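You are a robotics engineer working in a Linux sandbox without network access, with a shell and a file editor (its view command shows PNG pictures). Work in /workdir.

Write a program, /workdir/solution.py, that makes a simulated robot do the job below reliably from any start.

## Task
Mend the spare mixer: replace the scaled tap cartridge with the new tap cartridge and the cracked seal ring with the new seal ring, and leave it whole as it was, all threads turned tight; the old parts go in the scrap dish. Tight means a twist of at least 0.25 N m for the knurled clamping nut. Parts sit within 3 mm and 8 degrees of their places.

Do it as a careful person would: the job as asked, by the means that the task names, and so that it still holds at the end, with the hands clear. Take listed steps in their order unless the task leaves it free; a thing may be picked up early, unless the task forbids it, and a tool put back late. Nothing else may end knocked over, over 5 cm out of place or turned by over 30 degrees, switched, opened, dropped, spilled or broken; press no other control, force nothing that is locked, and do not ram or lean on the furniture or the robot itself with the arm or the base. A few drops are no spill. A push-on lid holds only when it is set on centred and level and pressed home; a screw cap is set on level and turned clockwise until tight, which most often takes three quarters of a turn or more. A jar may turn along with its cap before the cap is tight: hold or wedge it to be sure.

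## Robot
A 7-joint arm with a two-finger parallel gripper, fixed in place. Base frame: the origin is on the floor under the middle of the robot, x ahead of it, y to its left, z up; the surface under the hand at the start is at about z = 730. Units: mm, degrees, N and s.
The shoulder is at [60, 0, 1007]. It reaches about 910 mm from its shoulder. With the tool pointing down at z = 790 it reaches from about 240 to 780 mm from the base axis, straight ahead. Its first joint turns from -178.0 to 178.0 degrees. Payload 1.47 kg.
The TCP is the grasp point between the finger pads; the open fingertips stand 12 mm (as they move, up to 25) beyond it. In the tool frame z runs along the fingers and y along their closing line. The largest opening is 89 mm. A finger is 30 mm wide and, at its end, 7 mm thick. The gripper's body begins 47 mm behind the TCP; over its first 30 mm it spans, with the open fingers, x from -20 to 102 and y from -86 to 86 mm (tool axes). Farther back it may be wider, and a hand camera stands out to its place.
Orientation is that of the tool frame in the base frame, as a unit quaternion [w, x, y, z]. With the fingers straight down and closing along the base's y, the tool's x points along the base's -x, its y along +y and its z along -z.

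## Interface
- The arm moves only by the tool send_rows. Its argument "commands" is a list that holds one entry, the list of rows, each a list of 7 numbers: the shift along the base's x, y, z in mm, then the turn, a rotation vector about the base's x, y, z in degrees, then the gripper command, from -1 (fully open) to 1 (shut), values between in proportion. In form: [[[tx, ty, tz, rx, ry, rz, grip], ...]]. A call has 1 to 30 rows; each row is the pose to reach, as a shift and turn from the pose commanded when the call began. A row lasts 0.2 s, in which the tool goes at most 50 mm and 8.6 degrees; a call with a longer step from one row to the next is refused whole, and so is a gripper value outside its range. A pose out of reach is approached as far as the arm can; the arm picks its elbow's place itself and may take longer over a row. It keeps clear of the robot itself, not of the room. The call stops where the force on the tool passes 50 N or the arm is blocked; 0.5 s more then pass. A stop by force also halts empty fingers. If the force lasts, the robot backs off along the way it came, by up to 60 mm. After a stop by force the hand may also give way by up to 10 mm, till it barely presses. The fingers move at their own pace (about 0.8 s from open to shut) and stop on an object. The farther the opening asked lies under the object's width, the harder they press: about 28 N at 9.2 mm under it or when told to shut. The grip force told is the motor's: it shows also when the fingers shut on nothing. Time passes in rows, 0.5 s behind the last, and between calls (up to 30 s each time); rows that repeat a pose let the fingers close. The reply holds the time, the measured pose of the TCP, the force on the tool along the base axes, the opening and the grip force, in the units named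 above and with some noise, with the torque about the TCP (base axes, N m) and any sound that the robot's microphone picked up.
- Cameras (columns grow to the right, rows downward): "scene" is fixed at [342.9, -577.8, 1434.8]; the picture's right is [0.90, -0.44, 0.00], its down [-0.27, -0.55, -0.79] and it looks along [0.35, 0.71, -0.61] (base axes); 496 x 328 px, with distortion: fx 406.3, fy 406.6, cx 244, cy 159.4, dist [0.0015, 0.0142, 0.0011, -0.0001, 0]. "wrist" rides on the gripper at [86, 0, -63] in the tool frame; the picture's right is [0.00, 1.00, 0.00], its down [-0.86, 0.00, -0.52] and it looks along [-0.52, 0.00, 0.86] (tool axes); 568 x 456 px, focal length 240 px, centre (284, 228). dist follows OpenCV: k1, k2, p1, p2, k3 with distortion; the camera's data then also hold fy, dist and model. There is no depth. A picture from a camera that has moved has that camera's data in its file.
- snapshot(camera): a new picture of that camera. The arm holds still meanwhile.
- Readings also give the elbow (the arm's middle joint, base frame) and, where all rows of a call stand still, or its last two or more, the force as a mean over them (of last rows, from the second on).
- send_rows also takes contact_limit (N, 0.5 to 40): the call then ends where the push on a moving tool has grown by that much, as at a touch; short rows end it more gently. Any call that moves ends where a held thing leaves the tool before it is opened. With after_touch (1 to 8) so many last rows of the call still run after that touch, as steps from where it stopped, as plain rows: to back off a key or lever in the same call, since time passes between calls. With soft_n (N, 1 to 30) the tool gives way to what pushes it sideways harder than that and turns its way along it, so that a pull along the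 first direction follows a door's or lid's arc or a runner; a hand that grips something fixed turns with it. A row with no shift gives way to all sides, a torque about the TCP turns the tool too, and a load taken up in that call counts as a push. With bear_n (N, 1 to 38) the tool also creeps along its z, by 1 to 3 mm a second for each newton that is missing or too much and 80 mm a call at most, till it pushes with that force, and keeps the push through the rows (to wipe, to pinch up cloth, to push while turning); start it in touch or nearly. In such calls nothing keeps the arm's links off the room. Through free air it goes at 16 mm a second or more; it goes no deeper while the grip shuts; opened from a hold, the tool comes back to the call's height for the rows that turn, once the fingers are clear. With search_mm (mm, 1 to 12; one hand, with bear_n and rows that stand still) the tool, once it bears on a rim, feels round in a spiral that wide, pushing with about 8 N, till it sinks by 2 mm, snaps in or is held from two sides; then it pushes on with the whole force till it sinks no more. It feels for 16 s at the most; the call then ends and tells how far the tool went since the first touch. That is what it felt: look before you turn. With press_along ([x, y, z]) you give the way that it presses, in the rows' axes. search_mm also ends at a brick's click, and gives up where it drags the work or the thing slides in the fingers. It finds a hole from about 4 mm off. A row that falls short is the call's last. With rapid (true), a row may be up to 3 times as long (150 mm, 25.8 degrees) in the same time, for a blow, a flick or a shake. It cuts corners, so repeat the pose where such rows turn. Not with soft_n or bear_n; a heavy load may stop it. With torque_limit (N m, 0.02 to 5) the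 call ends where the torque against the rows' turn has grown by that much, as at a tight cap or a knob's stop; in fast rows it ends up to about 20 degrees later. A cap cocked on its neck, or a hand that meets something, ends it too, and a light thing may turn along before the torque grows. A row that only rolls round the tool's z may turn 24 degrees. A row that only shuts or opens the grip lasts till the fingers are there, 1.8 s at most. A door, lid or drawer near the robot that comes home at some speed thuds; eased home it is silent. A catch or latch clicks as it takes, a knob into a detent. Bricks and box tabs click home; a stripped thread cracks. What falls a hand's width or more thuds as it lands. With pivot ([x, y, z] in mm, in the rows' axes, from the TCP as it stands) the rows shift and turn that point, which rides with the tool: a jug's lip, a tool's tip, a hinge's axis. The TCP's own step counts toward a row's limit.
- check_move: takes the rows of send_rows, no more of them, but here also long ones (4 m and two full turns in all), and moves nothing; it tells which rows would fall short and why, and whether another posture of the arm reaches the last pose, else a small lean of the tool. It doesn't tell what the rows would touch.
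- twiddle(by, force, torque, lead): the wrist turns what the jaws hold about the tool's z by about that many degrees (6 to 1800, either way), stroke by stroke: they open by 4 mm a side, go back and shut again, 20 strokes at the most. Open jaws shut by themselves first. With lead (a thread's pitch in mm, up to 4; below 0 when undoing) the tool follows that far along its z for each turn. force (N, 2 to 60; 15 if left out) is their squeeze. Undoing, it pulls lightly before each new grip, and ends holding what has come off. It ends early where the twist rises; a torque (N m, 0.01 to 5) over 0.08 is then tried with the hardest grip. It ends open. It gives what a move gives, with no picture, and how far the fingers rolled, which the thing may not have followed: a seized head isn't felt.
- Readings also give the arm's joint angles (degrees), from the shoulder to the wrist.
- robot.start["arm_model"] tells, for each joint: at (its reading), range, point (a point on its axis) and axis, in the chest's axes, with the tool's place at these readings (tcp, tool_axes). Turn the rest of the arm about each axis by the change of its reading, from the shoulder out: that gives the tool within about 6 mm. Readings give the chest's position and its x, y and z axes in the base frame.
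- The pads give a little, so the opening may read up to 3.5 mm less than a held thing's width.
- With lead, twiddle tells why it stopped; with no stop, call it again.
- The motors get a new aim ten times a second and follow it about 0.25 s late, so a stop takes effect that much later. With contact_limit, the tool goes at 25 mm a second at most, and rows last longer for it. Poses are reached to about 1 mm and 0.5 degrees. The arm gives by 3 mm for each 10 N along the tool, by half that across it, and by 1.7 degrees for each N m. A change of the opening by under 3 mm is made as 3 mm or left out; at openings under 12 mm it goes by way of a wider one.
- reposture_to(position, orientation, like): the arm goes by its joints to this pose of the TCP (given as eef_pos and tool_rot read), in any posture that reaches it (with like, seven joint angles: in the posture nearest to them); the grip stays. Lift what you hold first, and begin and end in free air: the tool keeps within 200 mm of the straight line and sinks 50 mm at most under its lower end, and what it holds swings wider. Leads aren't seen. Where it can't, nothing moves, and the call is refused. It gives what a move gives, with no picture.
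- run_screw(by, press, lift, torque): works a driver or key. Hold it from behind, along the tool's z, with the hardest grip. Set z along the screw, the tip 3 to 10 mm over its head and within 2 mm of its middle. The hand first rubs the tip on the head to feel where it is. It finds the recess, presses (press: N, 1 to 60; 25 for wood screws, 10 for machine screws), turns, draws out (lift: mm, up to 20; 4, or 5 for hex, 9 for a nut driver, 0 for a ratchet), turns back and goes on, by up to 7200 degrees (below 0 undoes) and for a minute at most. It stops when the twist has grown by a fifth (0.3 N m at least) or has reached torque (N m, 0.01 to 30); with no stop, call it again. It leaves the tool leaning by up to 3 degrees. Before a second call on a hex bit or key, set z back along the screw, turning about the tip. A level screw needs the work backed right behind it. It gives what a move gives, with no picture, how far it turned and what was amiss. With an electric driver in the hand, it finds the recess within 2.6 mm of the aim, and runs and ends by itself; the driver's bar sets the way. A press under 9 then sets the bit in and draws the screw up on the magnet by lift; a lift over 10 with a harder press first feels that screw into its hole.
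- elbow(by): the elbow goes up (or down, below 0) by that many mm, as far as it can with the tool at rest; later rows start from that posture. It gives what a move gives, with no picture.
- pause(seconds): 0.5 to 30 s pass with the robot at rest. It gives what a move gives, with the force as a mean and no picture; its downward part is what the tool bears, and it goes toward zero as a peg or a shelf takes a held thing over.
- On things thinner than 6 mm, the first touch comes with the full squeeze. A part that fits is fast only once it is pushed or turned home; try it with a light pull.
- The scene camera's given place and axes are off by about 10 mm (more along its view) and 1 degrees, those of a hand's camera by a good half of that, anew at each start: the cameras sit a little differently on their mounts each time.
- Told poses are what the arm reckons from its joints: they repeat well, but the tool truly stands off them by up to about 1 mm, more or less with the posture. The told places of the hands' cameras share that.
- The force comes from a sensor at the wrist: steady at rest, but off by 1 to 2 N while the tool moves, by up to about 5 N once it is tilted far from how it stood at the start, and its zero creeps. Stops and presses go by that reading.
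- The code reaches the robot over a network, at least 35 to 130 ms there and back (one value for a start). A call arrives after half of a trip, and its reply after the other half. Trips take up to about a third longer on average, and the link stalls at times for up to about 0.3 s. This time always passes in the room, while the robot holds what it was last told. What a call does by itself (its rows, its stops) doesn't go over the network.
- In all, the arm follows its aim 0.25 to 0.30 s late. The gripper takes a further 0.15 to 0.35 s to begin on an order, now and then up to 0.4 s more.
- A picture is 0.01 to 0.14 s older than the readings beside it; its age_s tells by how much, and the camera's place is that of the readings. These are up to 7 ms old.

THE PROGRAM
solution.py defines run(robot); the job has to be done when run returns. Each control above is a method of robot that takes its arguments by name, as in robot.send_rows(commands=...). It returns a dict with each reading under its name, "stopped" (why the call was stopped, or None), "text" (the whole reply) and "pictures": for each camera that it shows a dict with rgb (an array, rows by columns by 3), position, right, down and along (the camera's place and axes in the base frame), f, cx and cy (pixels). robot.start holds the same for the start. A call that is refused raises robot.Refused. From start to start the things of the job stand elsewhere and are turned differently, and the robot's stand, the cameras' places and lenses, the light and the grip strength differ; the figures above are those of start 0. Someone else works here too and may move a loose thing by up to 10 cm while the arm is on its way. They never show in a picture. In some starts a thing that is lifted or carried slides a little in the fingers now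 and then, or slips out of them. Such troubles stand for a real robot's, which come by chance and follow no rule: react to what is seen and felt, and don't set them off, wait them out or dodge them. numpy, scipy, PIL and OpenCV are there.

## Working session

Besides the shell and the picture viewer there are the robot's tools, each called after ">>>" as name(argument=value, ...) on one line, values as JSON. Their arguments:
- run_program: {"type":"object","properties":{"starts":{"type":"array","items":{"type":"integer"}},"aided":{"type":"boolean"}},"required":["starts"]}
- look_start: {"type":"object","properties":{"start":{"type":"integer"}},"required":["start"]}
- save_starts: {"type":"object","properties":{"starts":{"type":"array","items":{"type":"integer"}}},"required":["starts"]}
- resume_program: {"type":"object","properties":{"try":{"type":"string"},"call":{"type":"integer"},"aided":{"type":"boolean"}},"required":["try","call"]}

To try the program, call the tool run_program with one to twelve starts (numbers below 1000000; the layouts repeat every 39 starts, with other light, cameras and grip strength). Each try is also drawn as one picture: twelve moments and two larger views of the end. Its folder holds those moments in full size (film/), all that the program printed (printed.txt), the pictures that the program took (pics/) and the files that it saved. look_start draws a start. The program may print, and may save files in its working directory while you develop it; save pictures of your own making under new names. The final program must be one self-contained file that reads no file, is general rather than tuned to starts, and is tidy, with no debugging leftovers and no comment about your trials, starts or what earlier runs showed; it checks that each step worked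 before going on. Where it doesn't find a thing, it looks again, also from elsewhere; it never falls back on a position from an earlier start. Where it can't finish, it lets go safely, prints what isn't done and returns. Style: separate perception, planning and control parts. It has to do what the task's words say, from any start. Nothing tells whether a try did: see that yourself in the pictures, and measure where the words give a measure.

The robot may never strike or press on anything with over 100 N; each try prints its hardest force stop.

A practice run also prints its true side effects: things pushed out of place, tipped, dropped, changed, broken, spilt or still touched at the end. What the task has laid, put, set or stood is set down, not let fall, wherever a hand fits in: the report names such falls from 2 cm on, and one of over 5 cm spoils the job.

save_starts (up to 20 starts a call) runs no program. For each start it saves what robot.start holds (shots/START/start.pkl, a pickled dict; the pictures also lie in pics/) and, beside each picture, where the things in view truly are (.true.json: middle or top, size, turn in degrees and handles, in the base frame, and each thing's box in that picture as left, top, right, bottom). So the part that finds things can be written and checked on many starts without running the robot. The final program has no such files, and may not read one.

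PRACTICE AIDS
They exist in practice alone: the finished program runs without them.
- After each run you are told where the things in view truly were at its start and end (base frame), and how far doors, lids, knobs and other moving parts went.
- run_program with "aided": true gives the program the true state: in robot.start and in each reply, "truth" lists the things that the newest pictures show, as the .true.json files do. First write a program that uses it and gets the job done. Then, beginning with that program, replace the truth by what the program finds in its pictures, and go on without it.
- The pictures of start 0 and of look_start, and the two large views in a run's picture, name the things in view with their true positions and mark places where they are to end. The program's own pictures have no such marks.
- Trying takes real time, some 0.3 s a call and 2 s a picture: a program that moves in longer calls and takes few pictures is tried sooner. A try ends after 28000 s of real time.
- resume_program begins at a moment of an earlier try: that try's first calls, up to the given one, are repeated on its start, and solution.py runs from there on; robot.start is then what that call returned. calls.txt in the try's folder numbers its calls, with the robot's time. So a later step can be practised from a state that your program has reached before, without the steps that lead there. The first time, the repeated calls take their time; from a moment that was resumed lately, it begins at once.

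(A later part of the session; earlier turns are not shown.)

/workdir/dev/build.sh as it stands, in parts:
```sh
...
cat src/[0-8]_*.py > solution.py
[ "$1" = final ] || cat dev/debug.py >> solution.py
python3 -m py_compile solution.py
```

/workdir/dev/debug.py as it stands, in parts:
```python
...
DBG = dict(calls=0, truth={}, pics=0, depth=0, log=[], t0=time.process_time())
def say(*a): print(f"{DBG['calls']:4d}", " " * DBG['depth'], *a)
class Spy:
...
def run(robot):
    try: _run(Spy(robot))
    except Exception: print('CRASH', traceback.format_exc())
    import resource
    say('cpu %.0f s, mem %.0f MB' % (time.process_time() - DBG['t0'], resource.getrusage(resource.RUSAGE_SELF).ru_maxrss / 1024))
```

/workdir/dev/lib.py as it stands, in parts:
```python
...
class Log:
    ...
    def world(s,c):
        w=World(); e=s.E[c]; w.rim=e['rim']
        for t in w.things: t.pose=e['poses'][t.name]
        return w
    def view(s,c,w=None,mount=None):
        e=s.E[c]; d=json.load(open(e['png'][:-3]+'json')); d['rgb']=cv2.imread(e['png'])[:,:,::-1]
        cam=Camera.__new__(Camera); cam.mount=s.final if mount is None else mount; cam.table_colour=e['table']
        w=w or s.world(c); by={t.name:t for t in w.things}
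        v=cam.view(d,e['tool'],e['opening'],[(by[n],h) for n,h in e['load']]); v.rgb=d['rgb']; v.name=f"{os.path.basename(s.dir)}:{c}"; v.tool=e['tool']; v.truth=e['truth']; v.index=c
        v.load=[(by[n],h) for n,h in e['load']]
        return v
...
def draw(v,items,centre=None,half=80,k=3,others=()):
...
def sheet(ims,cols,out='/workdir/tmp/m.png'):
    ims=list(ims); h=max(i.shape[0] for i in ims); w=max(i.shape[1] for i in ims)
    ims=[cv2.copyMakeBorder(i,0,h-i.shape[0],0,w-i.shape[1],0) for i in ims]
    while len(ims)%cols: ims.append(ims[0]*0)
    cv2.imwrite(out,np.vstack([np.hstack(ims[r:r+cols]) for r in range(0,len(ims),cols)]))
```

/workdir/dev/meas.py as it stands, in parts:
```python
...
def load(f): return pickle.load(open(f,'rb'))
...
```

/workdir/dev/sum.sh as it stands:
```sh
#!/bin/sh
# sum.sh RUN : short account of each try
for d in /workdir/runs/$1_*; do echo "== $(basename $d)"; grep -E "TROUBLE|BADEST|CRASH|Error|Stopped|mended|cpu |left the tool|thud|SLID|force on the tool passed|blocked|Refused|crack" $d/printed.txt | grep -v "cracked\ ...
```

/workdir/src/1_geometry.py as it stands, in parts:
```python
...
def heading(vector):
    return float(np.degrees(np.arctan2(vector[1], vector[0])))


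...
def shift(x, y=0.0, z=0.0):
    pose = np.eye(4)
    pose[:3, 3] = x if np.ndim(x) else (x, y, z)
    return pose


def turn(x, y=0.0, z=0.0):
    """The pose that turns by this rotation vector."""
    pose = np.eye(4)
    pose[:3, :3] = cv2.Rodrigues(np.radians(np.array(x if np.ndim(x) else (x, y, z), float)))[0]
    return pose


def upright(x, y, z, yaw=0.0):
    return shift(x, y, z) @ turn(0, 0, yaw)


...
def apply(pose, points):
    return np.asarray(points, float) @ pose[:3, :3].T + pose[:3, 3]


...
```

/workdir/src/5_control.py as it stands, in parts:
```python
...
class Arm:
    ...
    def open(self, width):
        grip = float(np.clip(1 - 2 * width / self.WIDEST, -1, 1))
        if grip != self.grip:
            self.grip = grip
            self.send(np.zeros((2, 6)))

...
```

>>> run_program(starts=[0,2,3,4,5,6], aided=true)

```text
start 0: the program ran to its end; ended at 339 s after 140 calls; force stops 0; side effects: none; picture: runs/034_start0/film.png
truly, at the start (base frame, mm): new tap cartridge middle [674.0, 258.0, 764.0], turned 98.0 degrees; new seal ring middle [471.0, 36.0, 734.0], turned 53.0 degrees; dome cover middle [665.0, 58.0, 854.0], turned -90.0 degrees; tap handle middle [665.0, 19.0, 889.0], turned -90.0 degrees; scrap dish top [706.0, -168.0, 734.0], turned -92.0 degrees
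truly, at the end (base frame, mm): new tap cartridge middle [674.0, 258.0, 764.0], turned 98.0 degrees; new seal ring middle [471.0, 36.0, 734.0], turned 53.0 degrees; knurled clamping nut middle [540.0, 283.0, 742.0], turned 55.0 degrees; dome cover middle [540.0, -65.0, 750.0], turned -150.0 degrees; tap handle middle [501.0, 158.0, 743.0], turned -180.0 degrees; scaled tap cartridge middle [705.0, -181.0, 768.0], turned 178.0 degrees; cracked seal ring middle [705.0, -185.0, 764.0], turned 178.0 degrees; scrap dish top [706.0, -168.0, 734.0], turned -92.0 degrees; scrap dish middle [706.0, -168.0, 744.0], turned -92.0 degrees; tap leaflet middle [921.0, 2.0, 863.0], turned -87.0 degrees
 tilt 18 | err [ 0.2 -1.1  2.9] truth yaw 178 tilt 34 BADEST
 124    fit cracked ring [122, 124] score 0.45 [ 704.9 -185.2  765.6] yaw -82 tilt 33 | err [-0.1 -0.2  1.6] truth yaw 178 tilt 34
 124   level_ring cracked ring scaled cartridge
 124    TROUBLE Trouble the hand can't get at the cracked ring at [ 706.2 -188.6  857.4] w 25.9
 124  scrap_old_parts
 124   find_hooked cracked ring scaled cartridge
 126    fit cracked ring [126] score 0.62 [ 705.2 -185.9  766.5] yaw -79 tilt 18 | err [ 0.2 -0.9  2.5] truth yaw 178 tilt 34
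 128    fit cracked ring [126, 128] score 0.45 [ 704.9 -185.3  765.8] yaw -82 tilt 33 | err [-0.1 -0.3  1.8] truth yaw 178 tilt 34
 128   level_ring cracked ring scaled cartridge
 128    TROUBLE Trouble the hand can't get at the cracked ring at [ 706.5 -189.   857.3] w 25.9
 128  scrap_old_parts
 128   find_hooked cracked ring scaled cartridge
 130    fit cracked ring [130] score 0.63 [ 705.1 -185.9  766.5] yaw -79 tilt 19 | err [ 0.1 -0.9  2.5] truth yaw 178 tilt 34
 132    fit cracked ring [130, 132] score 0.45 [ 704.8 -185.2  765.8] yaw -82 tilt 33 | err [-0.2 -0.2  1.8] truth yaw 178 tilt 34
 132   level_ring cracked ring scaled cartridge
 132    TROUBLE Trouble the hand can't get at the cracked ring at [ 706.4 -189.1  856.9] w 25.9
 132  scrap_old_parts
 132   find_hooked cracked ring scaled cartridge
 134    fit cracked ring [134] score 0.63 [ 705.1 -186.1  766.7] yaw -79 tilt 18 | err [ 0.1 -1.1  2.7] truth yaw 178 tilt 34
 136    fit cracked ring [134, 136] score 0.45 [ 704.8 -185.3  765.5] yaw -82 tilt 33 | err [-0.2 -0.3  1.5] truth yaw 178 tilt 34
 136   level_ring cracked ring scaled cartridge
 136    TROUBLE Trouble the hand can't get at the cracked ring at [ 706.1 -189.   857.5] w 25.9
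 136  scrap_old_parts
 136   find_hooked cracked ring scaled cartridge
 138    fit cracked ring [138] score 0.61 [ 705.  -185.9  766.8] yaw -101 tilt 18 | err [ 0.  -0.9  2.8] truth yaw 178 tilt 34
 140    fit cracked ring [138, 140] score 0.44 [ 704.7 -185.1  765.9] yaw -82 tilt 33 | err [-0.3 -0.1  1.9] truth yaw 178 tilt 34
 140   level_ring cracked ring scaled cartridge
 140    TROUBLE Trouble the hand can't get at the cracked ring at [ 705.8 -188.5  857.3] w 25.9
 140  give_up
Stopped, since the hand can't get at the cracked ring. Not done: put the old parts in the scrap dish; fit the new cartridge; fit the new ring; screw the clamping nut tight; press the dome cover on; press the handle on; check the work
 140  cpu 35 s, mem 293 MB

start 2: the program ran to its end; ended at 591 s after 241 calls; force stops 0; side effects: none; picture: runs/034_start2/film.png
truly, at the start (base frame, mm): new tap cartridge middle [726.0, 219.0, 764.0], turned -176.0 degrees; new seal ring middle [470.0, 222.0, 734.0], turned -30.0 degrees; dome cover middle [615.0, 58.0, 854.0], turned -90.0 degrees; tap handle middle [615.0, 19.0, 889.0], turned -90.0 degrees; scrap dish top [630.0, -181.0, 734.0], turned -123.0 degrees
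truly, at the end (base frame, mm): dome cover middle [615.0, 58.0, 854.0], turned 136.0 degrees; tap handle middle [615.0, 19.0, 889.0], turned -90.0 degrees; scaled tap cartridge middle [622.0, -192.0, 768.0], turned -153.0 degrees; cracked seal ring middle [623.0, -196.0, 764.0], turned -154.0 degrees; scrap dish top [630.0, -181.0, 734.0], turned -123.0 degrees; tap leaflet middle [874.0, 28.0, 863.0], turned -90.0 degrees; scrap dish middle [630.0, -181.0, 744.0], turned -123.0 degrees
7.6] F [-1.  -0.8  1.3] w 46.7 j7 -108 stopped in row 4: the torque grew by the amount asked
 204     * send_rows {'torque_limit': 0.45} [615.2  57.8 867.5] F [-1.8  0.3  2.5] w 46.7 j7 -108 stopped in row 3: the torque grew by the amount asked
 206  press_on dome cover
 206   take dome cover
 206    transfer lean 0 roll 7 to [615.1  57.5 834. ] 0.1s
 209     locate dome cover [209] score 0.37 [590.5 232.2 750.5] yaw -1 tilt 0 | err [0.5 0.2 0.5] truth yaw -60 tilt 0 0.3s
 209    grasp dome cover
 212     held w 53.2 [590.2 231.8 757.8] lean 0 j7 -122/-140
 213   bring_over
 216    fit dome cover [216] score 0.39 [615.5  57.2 927.5] yaw -179 tilt 2 | err [0.5 0.2 0.5] truth yaw 136 tilt 0
 216    hold kept nominal 0.30 [614.6  57.1 927.2] yaw -179 tilt 0 | err [-0.4  0.1  0.2] truth yaw 136 tilt 0
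 216   lower_onto
 218      * send_rows {'contact_limit': 4} [615.4  57.3 863. ] F [-0.7  0.7  1.7] w 53.2 j7 8 stopped in row 21: touch
 218    lowered True [ 0.1 -0.2  1.2]
 219     * send_rows {'contact_limit': 18} [615.6  57.6 862.9] F [-1.4  0.5  2.7] w 53.2 j7 8 stopped in row 20: touch
 220     * send_rows {'contact_limit': 28} [615.3  57.6 861.6] F [-0.6  0.8  2.1] w 53.2 j7 8 heard: snap | stopped in row 19: touch
 222  press_on handle
 222   take handle
 222    transfer lean 0 roll -22 to [615.1  57.5 876. ] 0.0s
 225     locate handle [225] score 0.44 [446.   23.5 743. ] yaw -119 tilt 0 | err [ 1.  -0.5 -0. ] truth yaw -120 tilt 0 0.1s
 225    grasp handle
 229     held w 43.5 [465.5  58.5 757.3] lean 0 j7 -18/-23
 230   bring_over
 232    fit handle [232] score 0.49 [614.8  18.4 918.8] yaw -91 tilt 0 | err [-0.2 -0.6 -0.2] truth yaw -90 tilt 0
 232    hold kept nominal 0.32 [615.6  18.4 919.2] yaw -90 tilt 0 | err [ 0.6 -0.6  0.2] truth yaw -90 tilt 0
 232   lower_onto
 233      * send_rows {'contact_limit': 4} [615.8  58.2 904.7] F [-0.9  0.4  1.7] w 43.5 j7 -51 stopped in row 23: touch
 233    lowered True [0.3 0.2 1.4]
 234     * send_rows {'contact_limit': 18} [615.9  58.4 904.6] F [-1.8  0.5  2.3] w 43.5 j7 -51 stopped in row 19: touch
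 235     * send_rows {'contact_limit': 28} [616.6  60.2 894.8] F [-11.2   0.5  27.7] w 43.2 j7 -50 heard: snap
 237  check_work
 241   fit dome cover [239, 241] score 0.32 [615.6  57.7 854.6] yaw -90 tilt 0 | err [ 0.6 -0.3  0.6] truth yaw 136 tilt 0
 241   fit handle [239, 241] score 0.51 [615.   18.5 888.9] yaw -90 tilt 0 | err [-0.  -0.5 -0.1] truth yaw -90 tilt 0
The mixer is mended.
 241  cpu 36 s, mem 294 MB

start 3: the program ran to its end; ended at 645 s after 210 calls; force stops 0; side effects: cartridge is still touched; picture: runs/034_start3/film.png
truly, at the start (base frame, mm): new tap cartridge middle [673.0, -97.0, 764.0], turned 35.0 degrees; new seal ring middle [739.0, 206.0, 734.0], turned 57.0 degrees; dome cover middle [615.0, 8.0, 854.0], turned -90.0 degrees; tap handle middle [615.0, -31.0, 889.0], turned -90.0 degrees; scrap dish top [521.0, -218.0, 734.0], turned -65.0 degrees
truly, at the end (base frame, mm): new tap cartridge middle [614.0, 8.0, 901.0], turned 68.0 degrees; new seal ring middle [739.0, 206.0, 734.0], turned 57.0 degrees; knurled clamping nut middle [415.0, 132.0, 742.0], turned 55.0 degrees; dome cover middle [541.0, 158.0, 750.0], turned -60.0 degrees; tap handle middle [445.0, -26.0, 743.0], turned -120.0 degrees; scaled tap cartridge middle [527.0, -231.0, 768.0], turned 144.0 degrees; cracked seal ring middle [527.0, -231.0, 738.0], turned 145.0 degrees; scrap dish top [521.0, -218.0, 734.0], turned -65.0 degrees; tap leaflet middle [860.0, -64.0, 863.0], turned -86.0 degrees; scrap dish middle [521.0, -218.0, 744.0], turned -65.0 degrees
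s {'contact_limit': 4} [613.3   7.9 882. ] F [0.3 0.  0.8] w 34.7 j7 -28 stopped in row 3: touch
 198      * send_rows {'bear_n': 8, 'search_mm': 4, 'press_along': [0, 0, -1]} [612.6   8.6 881.5] F [  3.2 -10.6   7.1] w 34.7 j7 -25 the tool went since the first touch: [-1.1, 0.7, -0.6]
 199      * send_rows {'contact_limit': 4} [612.6   8.5 881.5] F [ 0.4 -0.2  1. ] w 34.7 j7 -24 stopped in row 3: touch
 200      * send_rows {'bear_n': 8, 'search_mm': 4, 'press_along': [0, 0, -1]} [611.8   7.9 881.3] F [ 1.6 -0.1  0.5] w 34.7 j7 -24 the tool went since the first touch: [-0.8, -0.6, -0.2] | stopped in row 3: it sank and bears again, or is held from two sides
 200    lowered False [-2.5  0.6  5.9]
 201   TROUBLE Trouble the new cartridge does not go in at [611.3   7.6 918.8] w 34.7
 201  fit_cartridge
 201   bring_over
 203    fit new cartridge [203] score 0.19 [614.3   7.6 895.8] yaw -92 tilt 11 | err [-0.7  0.6 -3.2] truth yaw 67 tilt 2 BADEST
 203    hold kept nominal 0.23 [613.    7.  898.2] yaw -90 tilt 0 | err [-2.   0.  -0.8] truth yaw 67 tilt 2
 203   lower_onto
 204      * send_rows {'contact_limit': 4} [614.3   7.  900.2] F [0.1 0.5 0.2] w 34.7 j7 -28 stopped in row 15: touch
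 205      * send_rows {'bear_n': 8, 'search_mm': 4, 'press_along': [0, 0, -1]} [613.8   8.  882.5] F [0.3 0.3 0.7] w 34.7 j7 -28 the tool went since the first touch: [-1.3, -0.4, -0.3] | stopped in row 3: it sank and bears again, or is held from two sides
 206      * send_rows {'contact_limit': 4} [614.    8.  882.5] F [-0.5  0.1  0.7] w 34.7 j7 -28 stopped in row 4: touch
 207      * send_rows {'bear_n': 8, 'search_mm': 4, 'press_along': [0, 0, -1]} [611.8   7.6 881.1] F [-0.6 -1.5 11.8] w 34.7 j7 -30 the tool went since the first touch: [-2.3, -0.4, -1.0]
 208      * send_rows {'contact_limit': 4} [611.9   7.6 881.2] F [ 0.4 -0.1  0.6] w 34.7 j7 -30 stopped in row 3: touch
 209      * send_rows {'bear_n': 8, 'search_mm': 4, 'press_along': [0, 0, -1]} [611.4   7.2 881. ] F [1.4 0.3 0.4] w 34.7 j7 -30 the tool went since the first touch: [-0.5, -0.4, -0.1] | stopped in row 3: it sank and bears again, or is held from two sides
 209    lowered False [-2.9 -0.1  5.6]
 210   TROUBLE Trouble the new cartridge does not go in at [610.9   7.2 919.3] w 34.7
 210  give_up
Stopped, since the new cartridge does not go in. Not done: fit the new cartridge; fit the new ring; screw the clamping nut tight; press the dome cover on; press the handle on; check the work
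 210  cpu 34 s, mem 290 MB

start 4: the program ran to its end; ended at 655 s after 260 calls; force stops 0; side effects: none; picture: runs/034_start4/film.png
truly, at the start (base frame, mm): new tap cartridge middle [520.0, 18.0, 764.0], turned 2.0 degrees; new seal ring middle [674.0, 190.0, 734.0], turned 96.0 degrees; dome cover middle [715.0, 58.0, 854.0], turned -90.0 degrees; tap handle middle [715.0, 19.0, 889.0], turned -90.0 degrees; scrap dish top [673.0, -128.0, 734.0], turned -66.0 degrees; scrap dish middle [673.0, -128.0, 744.0], turned -66.0 degrees
truly, at the end (base frame, mm): dome cover middle [715.0, 58.0, 854.0], turned -90.0 degrees; tap handle middle [714.0, 19.0, 889.0], turned -91.0 degrees; scaled tap cartridge middle [660.0, -117.0, 768.0], turned 117.0 degrees; cracked seal ring middle [659.0, -118.0, 738.0], turned 119.0 degrees; scrap dish top [673.0, -128.0, 734.0], turned -66.0 degrees; scrap dish middle [673.0, -128.0, 744.0], turned -66.0 degrees; tap leaflet middle [936.0, 102.0, 863.0], turned -95.0 degrees
 0.46 [565.2 258.2 750.5] yaw -150 tilt 0 | err [-0.8  1.2  0.5] truth yaw -60 tilt 0 0.1s
 227    grasp dome cover
 230     held w 52.8 [565.5 257.7 757.8] lean 0 j7 5/-3
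 231   bring_over
 233    fit dome cover [233] score 0.41 [716.1  57.4 927.1] yaw -180 tilt 2 | err [1.1 0.4 1.1] truth yaw -90 tilt 0
 233    hold kept nominal 0.29 [714.9  57.6 926.4] yaw -180 tilt 0 | err [-0.1  0.6  0.4] truth yaw -90 tilt 0
 233   lower_onto
 235      * send_rows {'contact_limit': 4} [715.2  58.2 863.1] F [ 0.4 -0.4  0.2] w 52.8 j7 7 stopped in row 21: touch
 235    lowered True [ 0.2 -0.2  1.3]
 236     * send_rows {'contact_limit': 18} [715.3  58.4 863. ] F [-1.3 -0.4  1.3] w 52.8 j7 7 stopped in row 22: touch
 237     * send_rows {'contact_limit': 28} [717.8  58.5 854.7] F [-8.8 -0.5 23.9] w 52.8 j7 7 heard: snap
 239     * send_rows {'contact_limit': 10} [715.2  58.5 843. ] F [-0.1 -0.3  0.4] w 72.0 j7 7 stopped in row 3: touch
 239  press_on handle
 239   take handle
 239    transfer lean 0 roll 30 to [714.9  58.4 876. ] 0.0s
 242     locate handle [242] score 0.47 [526.6 133.1 743. ] yaw -180 tilt 0 | err [-0.4  0.1 -0. ] truth yaw -180 tilt 0 0.1s
 242    grasp handle
 245     held w 43.6 [565.5 133.3 756. ] lean 0 j7 32/29
 246   bring_over
 248    fit handle [248] score 0.46 [715.1  18.8 918.8] yaw -90 tilt 1 | err [ 0.1 -0.2 -0.2] truth yaw -90 tilt 0
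 248    hold kept nominal 0.41 [715.3  18.9 919.1] yaw -90 tilt 0 | err [ 0.3 -0.1  0.1] truth yaw -90 tilt 0
 248   lower_onto
 249      * send_rows {'contact_limit': 4} [714.6  58.3 912.4] F [ 0.2 -0.2 -1.4] w 43.6 j7 -66 stopped in row 16: touch
 250      * send_rows {'bear_n': 5, 'search_mm': 3, 'press_along': [0, 0, -1]} [714.2  58.5 903.3] F [ 6.  -1.   3.5] w 43.2 j7 -66 the tool went since the first touch: [-0.7, 0.2, 0.1]
 251      * send_rows {'contact_limit': 4} [714.2  58.5 902.9] F [ 3.3 -0.3  0.3] w 43.2 j7 -66 stopped in row 3: touch
 251    lowered True [-0.6  0.3  0.9]
 252     * send_rows {'contact_limit': 18} [714.3  58.5 902.6] F [ 2.2 -0.6  0.2] w 43.2 j7 -66 stopped in row 26: touch
 253     * send_rows {'contact_limit': 28} [715.1  59.2 896.3] F [-3.9 -2.  24.2] w 43.2 j7 -66 heard: snap
 255  check_work
 260   fit dome cover [258, 260] score 0.35 [715.3  58.5 854.4] yaw -90 tilt 0 | err [0.3 0.5 0.4] truth yaw -90 tilt 0
 260   fit handle [258, 260] score 0.52 [713.9  19.3 889. ] yaw -91 tilt 0 | err [-0.1  0.3  0. ] truth yaw -91 tilt 0
The mixer is mended.
 260  cpu 36 s, mem 290 MB

start 5: the program ran to its end; ended at 381 s after 166 calls; force stops 0; side effects: none; picture: runs/034_start5/film.png
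truly, at the start (base frame, mm): new tap cartridge middle [742.0, 158.0, 764.0], turned -40.0 degrees; new seal ring middle [479.0, 154.0, 734.0], turned -160.0 degrees; dome cover middle [715.0, 58.0, 854.0], turned -90.0 degrees; tap handle middle [715.0, 19.0, 889.0], turned -90.0 degrees; scrap dish top [702.0, -299.0, 734.0], turned -83.0 degrees
truly, at the end (base frame, mm): new tap cartridge middle [742.0, 158.0, 764.0], turned -40.0 degrees; new seal ring middle [479.0, 154.0, 734.0], turned -160.0 degrees; knurled clamping nut middle [615.0, -67.0, 742.0], turned 60.0 degrees; dome cover middle [615.0, 183.0, 750.0], turned -60.0 degrees; tap handle middle [546.0, 24.0, 743.0], turned -120.0 degrees; scaled tap cartridge middle [705.0, -298.0, 768.0], turned 127.0 degrees; cracked seal ring middle [705.0, -299.0, 738.0], turned 126.0 degrees; scrap dish top [702.0, -299.0, 734.0], turned -83.0 degrees; tap leaflet middle [974.0, 9.0, 863.0], turned -89.0 degrees
g
 145     held w 47.6 [ 691.8 -307.   780.2] lean 31 j7 -85/-95
 149     * send_rows {'contact_limit': 3} [ 702.9 -299.7  760.9] F [0.9 0.4 0.6] w 47.6 j7 -61 stopped in row 26: touch
 151   find_hooked cracked ring scaled cartridge
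 153    fit cracked ring [153] score 0.51 [ 705.4 -298.9  738.9] yaw -0 tilt 3 | err [0.4 0.1 0.9] truth yaw 126 tilt 0
 155    fit cracked ring [153, 155] score 0.41 [ 705.3 -298.3  740.5] yaw -0 tilt 10 | err [0.3 0.7 2.5] truth yaw 126 tilt 0
 155  fit_cartridge
 155   find_rib new cartridge
 158    locate new cartridge [158] score 0.31 [742.9 159.  764. ] yaw -1 tilt 0 | err [ 0.9  1.  -0. ] truth yaw -40 tilt 0 0.2s
 158    rib 0.12 at 111.0
 161    locate new cartridge [158, 161] score 0.24 [743.2 159.1 764. ] yaw -1 tilt 0 | err [1.2 1.1 0. ] truth yaw -40 tilt 0 0.5s
 161    TROUBLE Trouble the new cartridge's rib does not show at [749.2 155.6 838.8] w 61.6
 161  fit_cartridge
 161   find_rib new cartridge
 162    locate new cartridge [162] score 0.22 [743.7 158.1 764. ] yaw -4 tilt 0 | err [ 1.7  0.1 -0. ] truth yaw -40 tilt 0 0.2s
 162    TROUBLE Trouble the new cartridge's rib does not show at [749.2 155.6 838.8] w 61.6
 162  fit_cartridge
 162   find_rib new cartridge
 163    locate new cartridge [163] score 0.23 [743.7 158.1 764. ] yaw -5 tilt 0 | err [ 1.7  0.1 -0. ] truth yaw -40 tilt 0 0.2s
 163    TROUBLE Trouble the new cartridge's rib does not show at [749.2 155.6 838.8] w 61.6
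 163  fit_cartridge
 163   find_rib new cartridge
 164    locate new cartridge [164] score 0.22 [743.8 158.2 764. ] yaw 0 tilt 0 | err [ 1.8  0.2 -0. ] truth yaw -40 tilt 0 0.2s
 164    TROUBLE Trouble the new cartridge's rib does not show at [749.2 155.6 838.8] w 61.6
 164  fit_cartridge
 164   find_rib new cartridge
 165    locate new cartridge [165] score 0.22 [743.7 158.2 764. ] yaw -1 tilt 0 | err [ 1.7  0.2 -0. ] truth yaw -40 tilt 0 0.2s
 165    TROUBLE Trouble the new cartridge's rib does not show at [749.2 155.6 838.8] w 61.6
 165  fit_cartridge
 165   find_rib new cartridge
 166    locate new cartridge [166] score 0.24 [743.5 158.2 764. ] yaw -10 tilt 0 | err [ 1.5  0.2 -0. ] truth yaw -40 tilt 0 0.2s
 166    TROUBLE Trouble the new cartridge's rib does not show at [749.2 155.6 838.8] w 61.6
 166  give_up
Stopped, since the new cartridge's rib does not show. Not done: fit the new cartridge; fit the new ring; screw the clamping nut tight; press the dome cover on; press the handle on; check the work
 166  cpu 44 s, mem 296 MB

start 6: the program ran to its end; ended at 362 s after 152 calls; force stops 0; side effects: none; picture: runs/034_start6/film.png
truly, at the start (base frame, mm): new tap cartridge middle [357.0, -355.0, 764.0], turned 110.0 degrees; new seal ring middle [433.0, -589.0, 734.0], turned 129.0 degrees; dome cover middle [440.0, -500.0, 854.0], turned -135.0 degrees; tap handle middle [413.0, -528.0, 889.0], turned -135.0 degrees; scrap dish top [251.0, -622.0, 734.0], turned -107.0 degrees
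truly, at the end (base frame, mm): new tap cartridge middle [439.0, -500.0, 856.0], turned -134.0 degrees; new seal ring middle [433.0, -589.0, 734.0], turned 129.0 degrees; knurled clamping nut middle [441.0, -250.0, 742.0], turned 7.0 degrees; dome cover middle [265.0, -425.0, 750.0], turned -135.0 degrees; tap handle middle [549.0, -370.0, 743.0], turned -30.0 degrees; scaled tap cartridge middle [237.0, -631.0, 768.0], turned 73.0 degrees; cracked seal ring middle [235.0, -630.0, 738.0], turned 74.0 degrees; scrap dish top [251.0, -622.0, 734.0], turned -107.0 degrees; tap leaflet middle [536.0, -709.0, 863.0], turned -135.0 degrees; scrap dish middle [251.0, -622.0, 744.0], turned -107.0 degrees
5   find_rib new cartridge
 137    locate new cartridge [137] score 0.34 [ 356.1 -355.4  764. ] yaw 11 tilt 0 | err [-0.9 -0.4 -0. ] truth yaw 110 tilt 0 0.2s
 137    rib 0.28 at 108.0
 140    locate new cartridge [137, 140] score 0.37 [ 356.1 -355.6  764. ] yaw 17 tilt 0 | err [-0.9 -0.6 -0. ] truth yaw 110 tilt 0 0.5s
 140    rib 0.30 at 108.0
 140    rib [ 356.6 -354.1  764. ] yaw 109 tilt 0 | err [-0.4  0.9 -0. ] truth yaw 110 tilt 0
 140   take new cartridge
 140    transfer lean 0 roll 66 to [ 439.9 -500.   822. ] 0.1s
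 143     locate new cartridge [143] score 0.39 [ 356.2 -354.4  764. ] yaw 109 tilt 0 | err [-0.8  0.6 -0. ] truth yaw 110 tilt 0 0.3s
 143    grasp new cartridge
 145     held w 34.9 [ 354.7 -354.7  783.3] lean 0 j7 66/66
 146   bring_over
 148    fit new cartridge [148] score 0.21 [ 433.  -499.5  894.8] yaw -132 tilt 15 | err [-5.  -0.5 -3.2] truth yaw -134 tilt 0 BADEST
 148    hold kept nominal 0.25 [ 438.1 -499.3  897.5] yaw -135 tilt 0 | err [ 0.1 -0.3 -0.5] truth yaw -134 tilt 0
 148   lower_onto
 150    lowered True [ 0.4 -0.1 -0.2]
 152  fit_ring
 152   take new ring
 152    transfer None 0.1s
 152   take new ring
 152    transfer None 0.3s
 152   TROUBLE Trouble the hand can't get at the new ring at [ 439.7 -499.5  926.3] w 53.5
 152  fit_ring
 152   take new ring
 152    transfer None 0.1s
 152   take new ring
 152    transfer None 0.3s
 152   TROUBLE Trouble the hand can't get at the new ring at [ 439.7 -499.5  926.3] w 53.5
 152  fit_ring
 152   take new ring
 152    transfer None 0.1s
 152   take new ring
 152    transfer None 0.3s
 152   TROUBLE Trouble the hand can't get at the new ring at [ 439.7 -499.5  926.3] w 53.5
 152  fit_ring
 152   take new ring
 152    transfer None 0.2s
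 152   take new ring
 152    transfer None 0.3s
 152   TROUBLE Trouble the hand can't get at the new ring at [ 439.7 -499.5  926.3] w 53.5
 152  fit_ring
 152   take new ring
 152    transfer None 0.1s
 152   take new ring
 152    transfer None 0.3s
 152   TROUBLE Trouble the hand can't get at the new ring at [ 439.7 -499.5  926.3] w 53.5
 152  fit_ring
 152   take new ring
 152    transfer None 0.2s
 152   take new ring
 152    transfer None 0.3s
 152   TROUBLE Trouble the hand can't get at the new ring at [ 439.7 -499.5  926.3] w 53.5
 152  give_up
Stopped, since the hand can't get at the new ring. Not done: fit the new ring; screw the clamping nut tight; press the dome cover on; press the handle on; check the work
 152  cpu 29 s, mem 291 MB
```

```bash
cd /workdir && python3 - <<'E'
s=open('dev/debug.py').read()
s=s.replace('''def say(*a): print(f"{DBG['calls']:4d}", " " * DBG['depth'], *a)''','''TRACE = open('trace.txt', 'w')
def say(*a): print(f"{DBG['calls']:4d}", " " * DBG['depth'], *a, file=TRACE, flush=True)''')
s=s.replace("except Exception: print('CRASH', traceback.format_exc())","except Exception: print('CRASH', traceback.format_exc()[-600:]); say('CRASH', traceback.format_exc())")
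open('dev/debug.py','w').write(s)
E
for d in runs/034_*; do cp $d/printed.txt $d/trace.txt; done; sed -i 's#\$d/printed.txt |#$d/trace.txt |#' dev/sum.sh
dev/sum.sh 034 170 8; sed -n '/scrap_old_parts/,/fit_cartridge/p' runs/034_start2/trace.txt | cut -c1-180 | head -40; sed -n '/fit_cartridge/,$p' runs/034_start3/trace.txt | cut -c1-180 | head -24
```

```text
== 034_start0
  37    hold SLID nominal 0.28 [539.4 -66.6 830.5] yaw 120 tilt 0 | err [-0.6  0.4  0.5] truth yaw -150 tilt 0
 118    fit cracked ring [118] score 0.63 [ 705.  -186.   766.9] yaw -79 tilt 18 | err [-0.  -1.   2.9] truth yaw 178 tilt 34 BADEST
 120    TROUBLE Trouble the hand can't get at the cracked ring at [ 706.7 -189.   856.8] w 25.9
 122    fit cracked ring [122] score 0.62 [ 705.2 -186.1  766.9] yaw -101 tilt 18 | err [ 0.2 -1.1  2.9] truth yaw 178 tilt 34 BADEST
 124    TROUBLE Trouble the hand can't get at the cracked ring at [ 706.2 -188.6  857.4] w 25.9
 128    TROUBLE Trouble the hand can't get at the cracked ring at [ 706.5 -189.   857.3] w 25.9
 132    TROUBLE Trouble the hand can't get at the cracked ring at [ 706.4 -189.1  856.9] w 25.9
 136    TROUBLE Trouble the hand can't get at the cracked ring at [ 706.1 -189.   857.5] w 25.9
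== 034_start2
  14    locate new cartridge [7, 9, 11, 14] score 0.27 [725.8 215.7 764. ] yaw 0 tilt 0 | err [-0.2 -3.3 -0. ] truth yaw -176 tilt 0 BADEST 0.7s
 105    hold SLID nominal 0.27 [ 621.  -191.8  843.7] yaw -152 tilt 0 | err [-0.   0.2  1.7] truth yaw -152 tilt 1
 115    fit cracked ring [113, 115] score 0.35 [ 622.5 -194.4  753.8] yaw 0 tilt 8 | err [ -0.5   1.6 -10.2] truth yaw -154 tilt 35 BADEST
 146    hold SLID nominal 0.14 [622.7  57.8 909.6] yaw -90 tilt 0 | err [ 0.7 -0.2 -0.4] truth yaw 29 tilt 4
The mixer is mended.
 241  cpu 36 s, mem 294 MB
== 034_start3
 163   TROUBLE Trouble the new cartridge does not go in at [611.3   7.7 918.6] w 34.7
 166    fit new cartridge [166] score 0.24 [611.    6.1 895.1] yaw -87 tilt 9 | err [-5.  -1.9 -2.9] truth yaw 66 tilt 3 BADEST
 173   TROUBLE Trouble the new cartridge does not go in at [611.8   7.6 918.7] w 34.7
 175    fit new cartridge [175] score 0.22 [611.2   5.9 896. ] yaw -87 tilt 10 | err [-3.8 -1.1 -2. ] truth yaw 67 tilt 1 BADEST
 182   TROUBLE Trouble the new cartridge does not go in at [611.9   6.8 919.1] w 34.7
 191   TROUBLE Trouble the new cartridge does not go in at [611.7   7.7 918.7] w 34.7
 201   TROUBLE Trouble the new cartridge does not go in at [611.3   7.6 918.8] w 34.7
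 203    fit new cartridge [203] score 0.19 [614.3   7.6 895.8] yaw -92 tilt 11 | err [-0.7  0.6 -3.2] truth yaw 67 tilt 2 BADEST
== 034_start4
  15    locate scrap dish [8, 11, 13, 15] score 0.37 [ 675.6 -126.1  743.8] yaw 117 tilt 0 | err [2.6 1.9 0. ] truth yaw -66 tilt 0 BADEST 2.3s
  84    hold SLID nominal 0.14 [ 490.5 -116.5  821.4] yaw 150 tilt 0 | err [-1.5  1.5  1.4] truth yaw -6 tilt 0
 119    fit cracked ring [119] score 0.44 [ 659.9 -120.9  763.3] yaw -60 tilt 26 | err [ 2.9 -0.9 -0.7] truth yaw 119 tilt 35 BADEST
 135    fit cracked ring [135] score 0.57 [ 658.8 -118.6  742.2] yaw 0 tilt 9 | err [-0.2 -0.6  4.2] truth yaw 119 tilt 0 BADEST
 150    fit new cartridge [150] score 0.19 [711.4  60.7 896.2] yaw -92 tilt 14 | err [-2.6  2.7 -1.8] truth yaw -90 tilt 0 BADEST
 163    hold SLID nominal 0.29 [714.4  51.3 910.4] yaw -180 tilt 0 | err [-0.6  0.3 -0.6] truth yaw 50 tilt 2
The mixer is mended.
 260  cpu 36 s, mem 290 MB
== 034_start5
  15    locate scrap dish [9, 11, 13, 15] score 0.17 [ 731.8 -387.   743.8] yaw 3 tilt 0 | err [ 29.8 -88.    0. ] truth yaw -83 tilt 0 BADEST 2.4s
  20    locate scrap dish [17, 20] score 0.21 [ 710.2 -361.8  743.7] yaw 95 tilt 0 | err [  8.2 -62.8   0. ] truth yaw -83 tilt 0 BADEST 0.6s
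  54    locate dome cover [54] score 0.30 [374.2 240.6 750.5] yaw -0 tilt 0 | err [-241.8   57.6    0.5] truth yaw -60 tilt 0 BADEST 0.2s
 104    hold SLID nominal 0.05 [615.8 -66.5 821.6] yaw 120 tilt 0 | err [ 0.8  0.5 -8.4] truth yaw 60 tilt 1 BADEST
 139    fit cracked ring [139] score 0.44 [ 702.4 -296.2  753.2] yaw 0 tilt 4 | err [  1.4   3.8 -10.8] truth yaw 123 tilt 35 BADEST
 161    TROUBLE Trouble the new cartridge's rib does not show at [749.2 155.6 838.8] w 61.6
 162    TROUBLE Trouble the new cartridge's rib does not show at [749.2 155.6 838.8] w 61.6
 163    TROUBLE Trouble the new cartridge's rib does not show at [749.2 155.6 838.8] w 61.6
== 034_start6
  83    hold SLID nominal 0.31 [ 440.  -249.8  821.5] yaw 150 tilt 0 | err [ 1.  -0.8  0.5] truth yaw 6 tilt 0
 118    fit cracked ring [118] score 0.48 [ 235.3 -629.6  758.4] yaw -1 tilt 16 | err [ 1.3  0.4 -5.6] truth yaw 74 tilt 35 BADEST
 148    fit new cartridge [148] score 0.21 [ 433.  -499.5  894.8] yaw -132 tilt 15 | err [-5.  -0.5 -3.2] truth yaw -134 tilt 0 BADEST
 152   TROUBLE Trouble the hand can't get at the new ring at [ 439.7 -499.5  926.3] w 53.5
 152   TROUBLE Trouble the hand can't get at the new ring at [ 439.7 -499.5  926.3] w 53.5
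 152   TROUBLE Trouble the hand can't get at the new ring at [ 439.7 -499.5  926.3] w 53.5
 152   TROUBLE Trouble the hand can't get at the new ring at [ 439.7 -499.5  926.3] w 53.5
 152   TROUBLE Trouble the hand can't get at the new ring at [ 439.7 -499.5  926.3] w 53.5
 111  scrap_old_parts
 111   find_hooked cracked ring scaled cartridge
 113    fit cracked ring [113] score 0.60 [ 623.2 -197.2  765.7] yaw -79 tilt 20 | err [ 0.2 -1.2  1.7] truth yaw -154 tilt 35
 115    fit cracked ring [113, 115] score 0.35 [ 622.5 -194.4  753.8] yaw 0 tilt 8 | err [ -0.5   1.6 -10.2] truth yaw -154 tilt 35 BADEST
 115  fit_cartridge
 141  fit_cartridge
 141   find_rib new cartridge
 143    locate new cartridge [143] score 0.32 [672.6 -96.9 764. ] yaw -3 tilt 0 | err [-0.4  0.1  0. ] truth yaw 35 tilt 0 0.3s
 143    rib 0.27 at 204.0
 145    locate new cartridge [143, 145] score 0.29 [672.3 -97.1 764. ] yaw -5 tilt 0 | err [-0.7 -0.1 -0. ] truth yaw 35 tilt 0 0.6s
 145    rib 0.28 at 396.0
 147    locate new cartridge [143, 145, 147] score 0.29 [672.3 -97.  764. ] yaw -3 tilt 0 | err [-0.7  0.  -0. ] truth yaw 35 tilt 0 0.7s
 147    rib 0.35 at 246.0
 147    rib [671.2 -95.5 764. ] yaw -119 tilt 0 | err [-1.8  1.5 -0. ] truth yaw 35 tilt 0
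 147   take new cartridge
 147    transfer lean 0 roll -10 to [614.7   7.4 822. ] 0.1s
 150     locate new cartridge [150] score 0.30 [671.9 -95.5 764. ] yaw -120 tilt 0 | err [-1.1  1.5 -0. ] truth yaw 35 tilt 0 0.2s
 150    grasp new cartridge
 153     held w 34.7 [672.4 -95.9 783.4] lean 0 j7 -7/-9
 154   bring_over
 156    fit new cartridge [156] score 0.21 [614.4   7.8 895.7] yaw -91 tilt 11 | err [-0.6  0.8 -2.3] truth yaw 66 tilt 0
 156    hold kept nominal 0.25 [613.3   7.4 898.1] yaw -90 tilt 0 | err [-1.7  0.4  0.1] truth yaw 66 tilt 0
 156   lower_onto
 157      * send_rows {'contact_limit': 4} [614.8   7.5 883.2] F [-0.6 -0.3  0.4] w 34.7 j7 -26 stopped in row 27: touch
 158      * send_rows {'bear_n': 8, 'search_mm': 4, 'press_along': [0, 0, -1]} [614.2   7.  882.7] F [0.9 3.7 7.5] w 34.7 j7 -28 the tool went since the first touch: [-0.6, -0.4, -
 159      * send_rows {'contact_limit': 4} [614.2   7.  882.7] F [ 0.1 -0.3  0.6] w 34.7 j7 -28 stopped in row 3: touch
 160      * send_rows {'bear_n': 8, 'search_mm': 4, 'press_along': [0, 0, -1]} [611.7   7.8 881.8] F [13.1 -1.9  2.9] w 34.7 j7 -26 the tool went since the first touch: [-2.5, 0.6,
 161      * send_rows {'contact_limit': 4} [611.8   7.7 881.7] F [ 1.3 -0.2  0.3] w 34.7 j7 -26 stopped in row 4: touch
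 162      * send_rows {'bear_n': 8, 'search_mm': 4, 'press_along': [0, 0, -1]} [611.3   7.5 881.6] F [ 2.  -0.1  0.3] w 34.7 j7 -26 the tool went since the first touch: [-0.5, -0.2
```

```bash
cd /workdir && cat > dev/t10.py <<'E'
exec(open('/workdir/dev/lib.py').read())
ims=[]
for run,cs in (('034_start3',(143,145,147,156)),('034_start5',(158,161,162)),('034_start6',(137,140,148))):
    L=Log(run)
    for c in cs:
        w=L.world(c); v=L.view(c,w); t=v.truth['new tap cartridge']; p=upright(t['centre'][0],t['centre'][1],t['centre'][2]-34,t['yaw'])
        ims.append(draw(v,[],t['centre'],50,3)); 
sheet(ims,5)
E
python3 dev/t10.py
```

```text
(no output)
```

View /workdir/tmp/m.png

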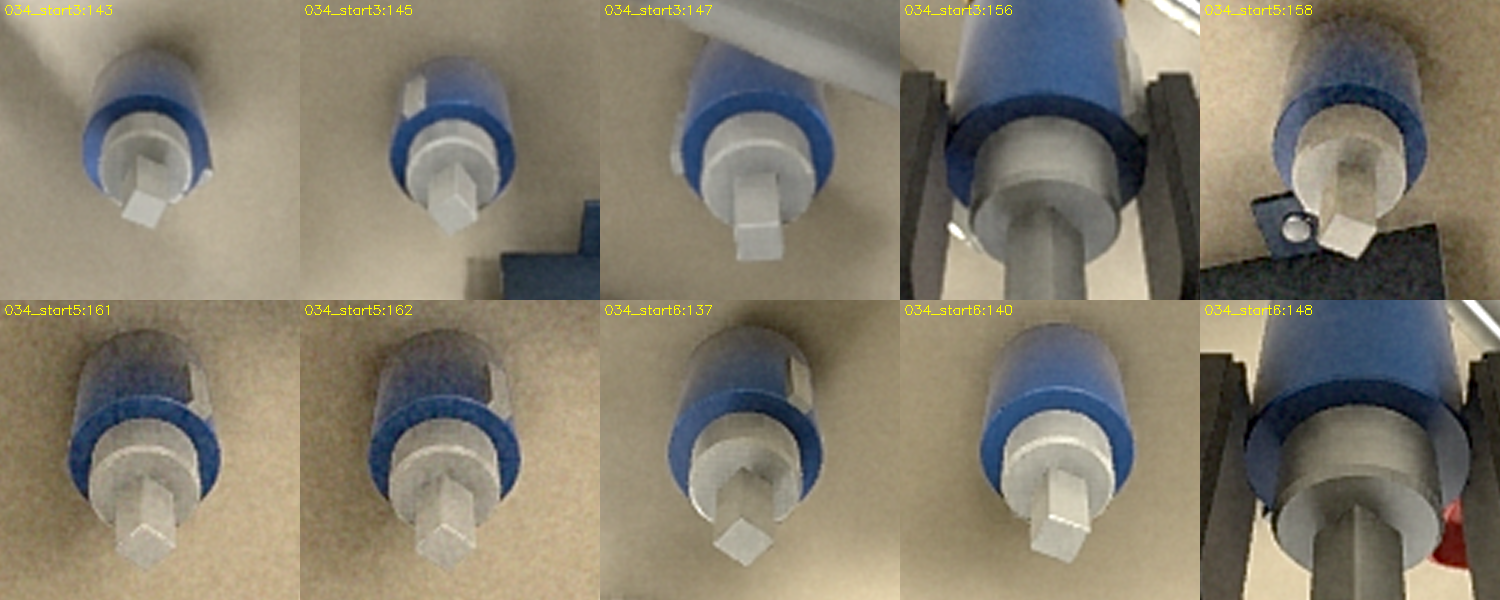

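```bash
cd /workdir && cat > dev/t10.py <<'E'
exec(open('/workdir/dev/lib.py').read())
ims=[]
for run,cs in (('034_start3',(156,)),('034_start6',(148,)),('034_start4',(150,))):
    L=Log(run)
    for c in cs:
        w=L.world(c); v=L.view(c,w); t,h=v.load[0]
        if '3' in run[-1]: h=h@turn(0,0,156)
        ims.append(draw(v,[(t.shape,v.tool@h)],apply(v.tool@h,(0,0,30)),80,3)); 
for run,cs in (('034_start2',(113,115)),('034_start0',(120,))):
    L=Log(run)
    for c in cs:
        w=L.world(c); v=L.view(c,w); t=v.truth['cracked seal ring']; cp=w.old_cartridge.pose
        d=heading(cp[:3,1]); p=shift(np.array(t['centre'],float))@turn(0,0,d)@turn(0,t['tilt'],0)@shift(0,0,-4)
        ims.append(draw(v,[(w.old_ring.shape,p),(w.old_cartridge.shape,cp)],t['centre'],60,4)); 
sheet(ims,3)
E
python3 dev/t10.py
```

```text
(no output)
```

View /workdir/tmp/m.png

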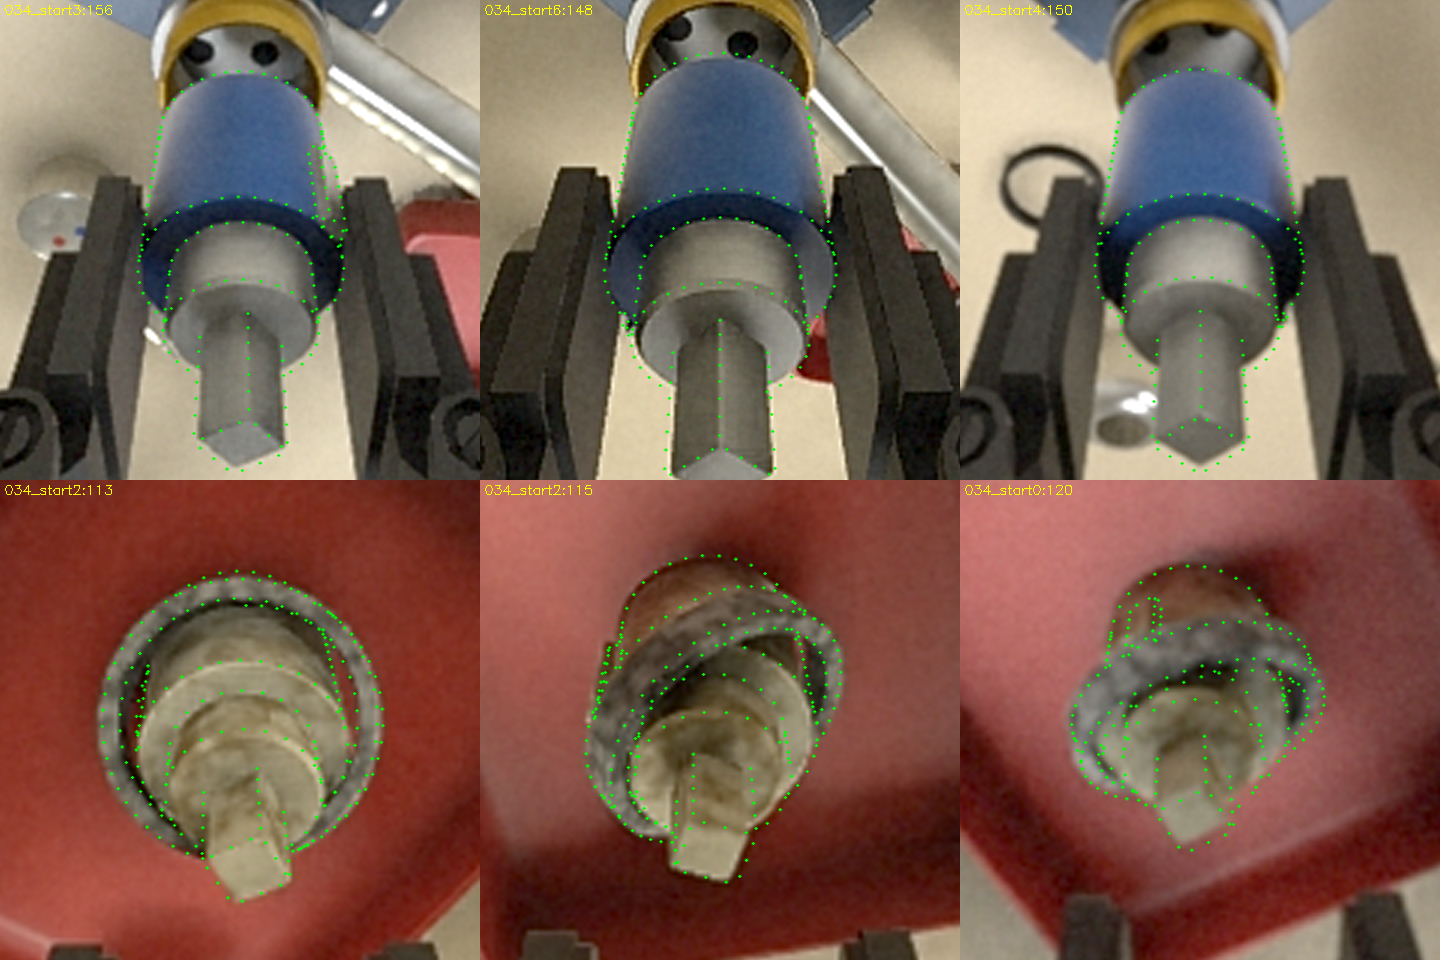

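```bash
cd /workdir && grep -n "locate dome" runs/034_*/trace.txt | cut -c1-150; cat > dev/t10.py <<'E'
exec(open('/workdir/dev/lib.py').read())
ims=[]
import re
for d in sorted(glob.glob('runs/034_*'))+['runs/031_start13']:
    L=Log(os.path.basename(d))
    for c in re.findall(r'locate dome cover \[(\d+)\]',open(d+'/printed.txt').read()):
        c=int(c); w=L.world(c); v=L.view(c,w); t=v.truth['dome cover']
        ims.append(draw(v,[],t['centre'],65,2.3))
L=Log('034_start5'); w=L.world(54); v=L.view(54,w); ims=ims[:9]+[cv2.resize(draw(v,[(w.dome.shape,upright(374.2,240.6,730))],None,0,1),(299,240))]
sheet(ims,5)
E
python3 dev/t10.py
```

```text
runs/034_start0/trace.txt:26:  44    locate dome cover [44] score 0.34 [539.9 -65.3 750.5] yaw 121 tilt 0 | err [-0.1 -0.3  0.5] truth yaw -150 tilt 0
runs/034_start2/trace.txt:28:  45    locate dome cover [45] score 0.36 [590.9 231.9 750.5] yaw -149 tilt 0 | err [ 0.9 -0.1  0.5] truth yaw -60 tilt 0
runs/034_start2/trace.txt:118: 209     locate dome cover [209] score 0.37 [590.5 232.2 750.5] yaw -1 tilt 0 | err [0.5 0.2 0.5] truth yaw -60 tilt 0 0
runs/034_start3/trace.txt:28:  50    locate dome cover [50] score 0.40 [540.8 157.7 750.5] yaw -0 tilt 0 | err [-0.2 -0.3  0.5] truth yaw -60 tilt 0 0
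runs/034_start4/trace.txt:27:  45    locate dome cover [45] score 0.43 [564.9 258.3 750.5] yaw -150 tilt 0 | err [-1.1  1.3  0.5] truth yaw -60 tilt 0
runs/034_start4/trace.txt:124: 227     locate dome cover [227] score 0.46 [565.2 258.2 750.5] yaw -150 tilt 0 | err [-0.8  1.2  0.5] truth yaw -60 til
runs/034_start5/trace.txt:30:  54    locate dome cover [54] score 0.30 [374.2 240.6 750.5] yaw -0 tilt 0 | err [-241.8   57.6    0.5] truth yaw -60 ti
runs/034_start5/trace.txt:46: 101     locate dome cover [95, 97, 99, 101] score 0.34 [616.5 182.3 750.5] yaw -0 tilt 0 | err [ 1.5 -0.7  0.5] truth ya
runs/034_start6/trace.txt:28:  45    locate dome cover [45] score 0.43 [ 265.1 -424.7  750.5] yaw 123 tilt 0 | err [0.1 0.3 0.5] truth yaw -135 tilt 0
```

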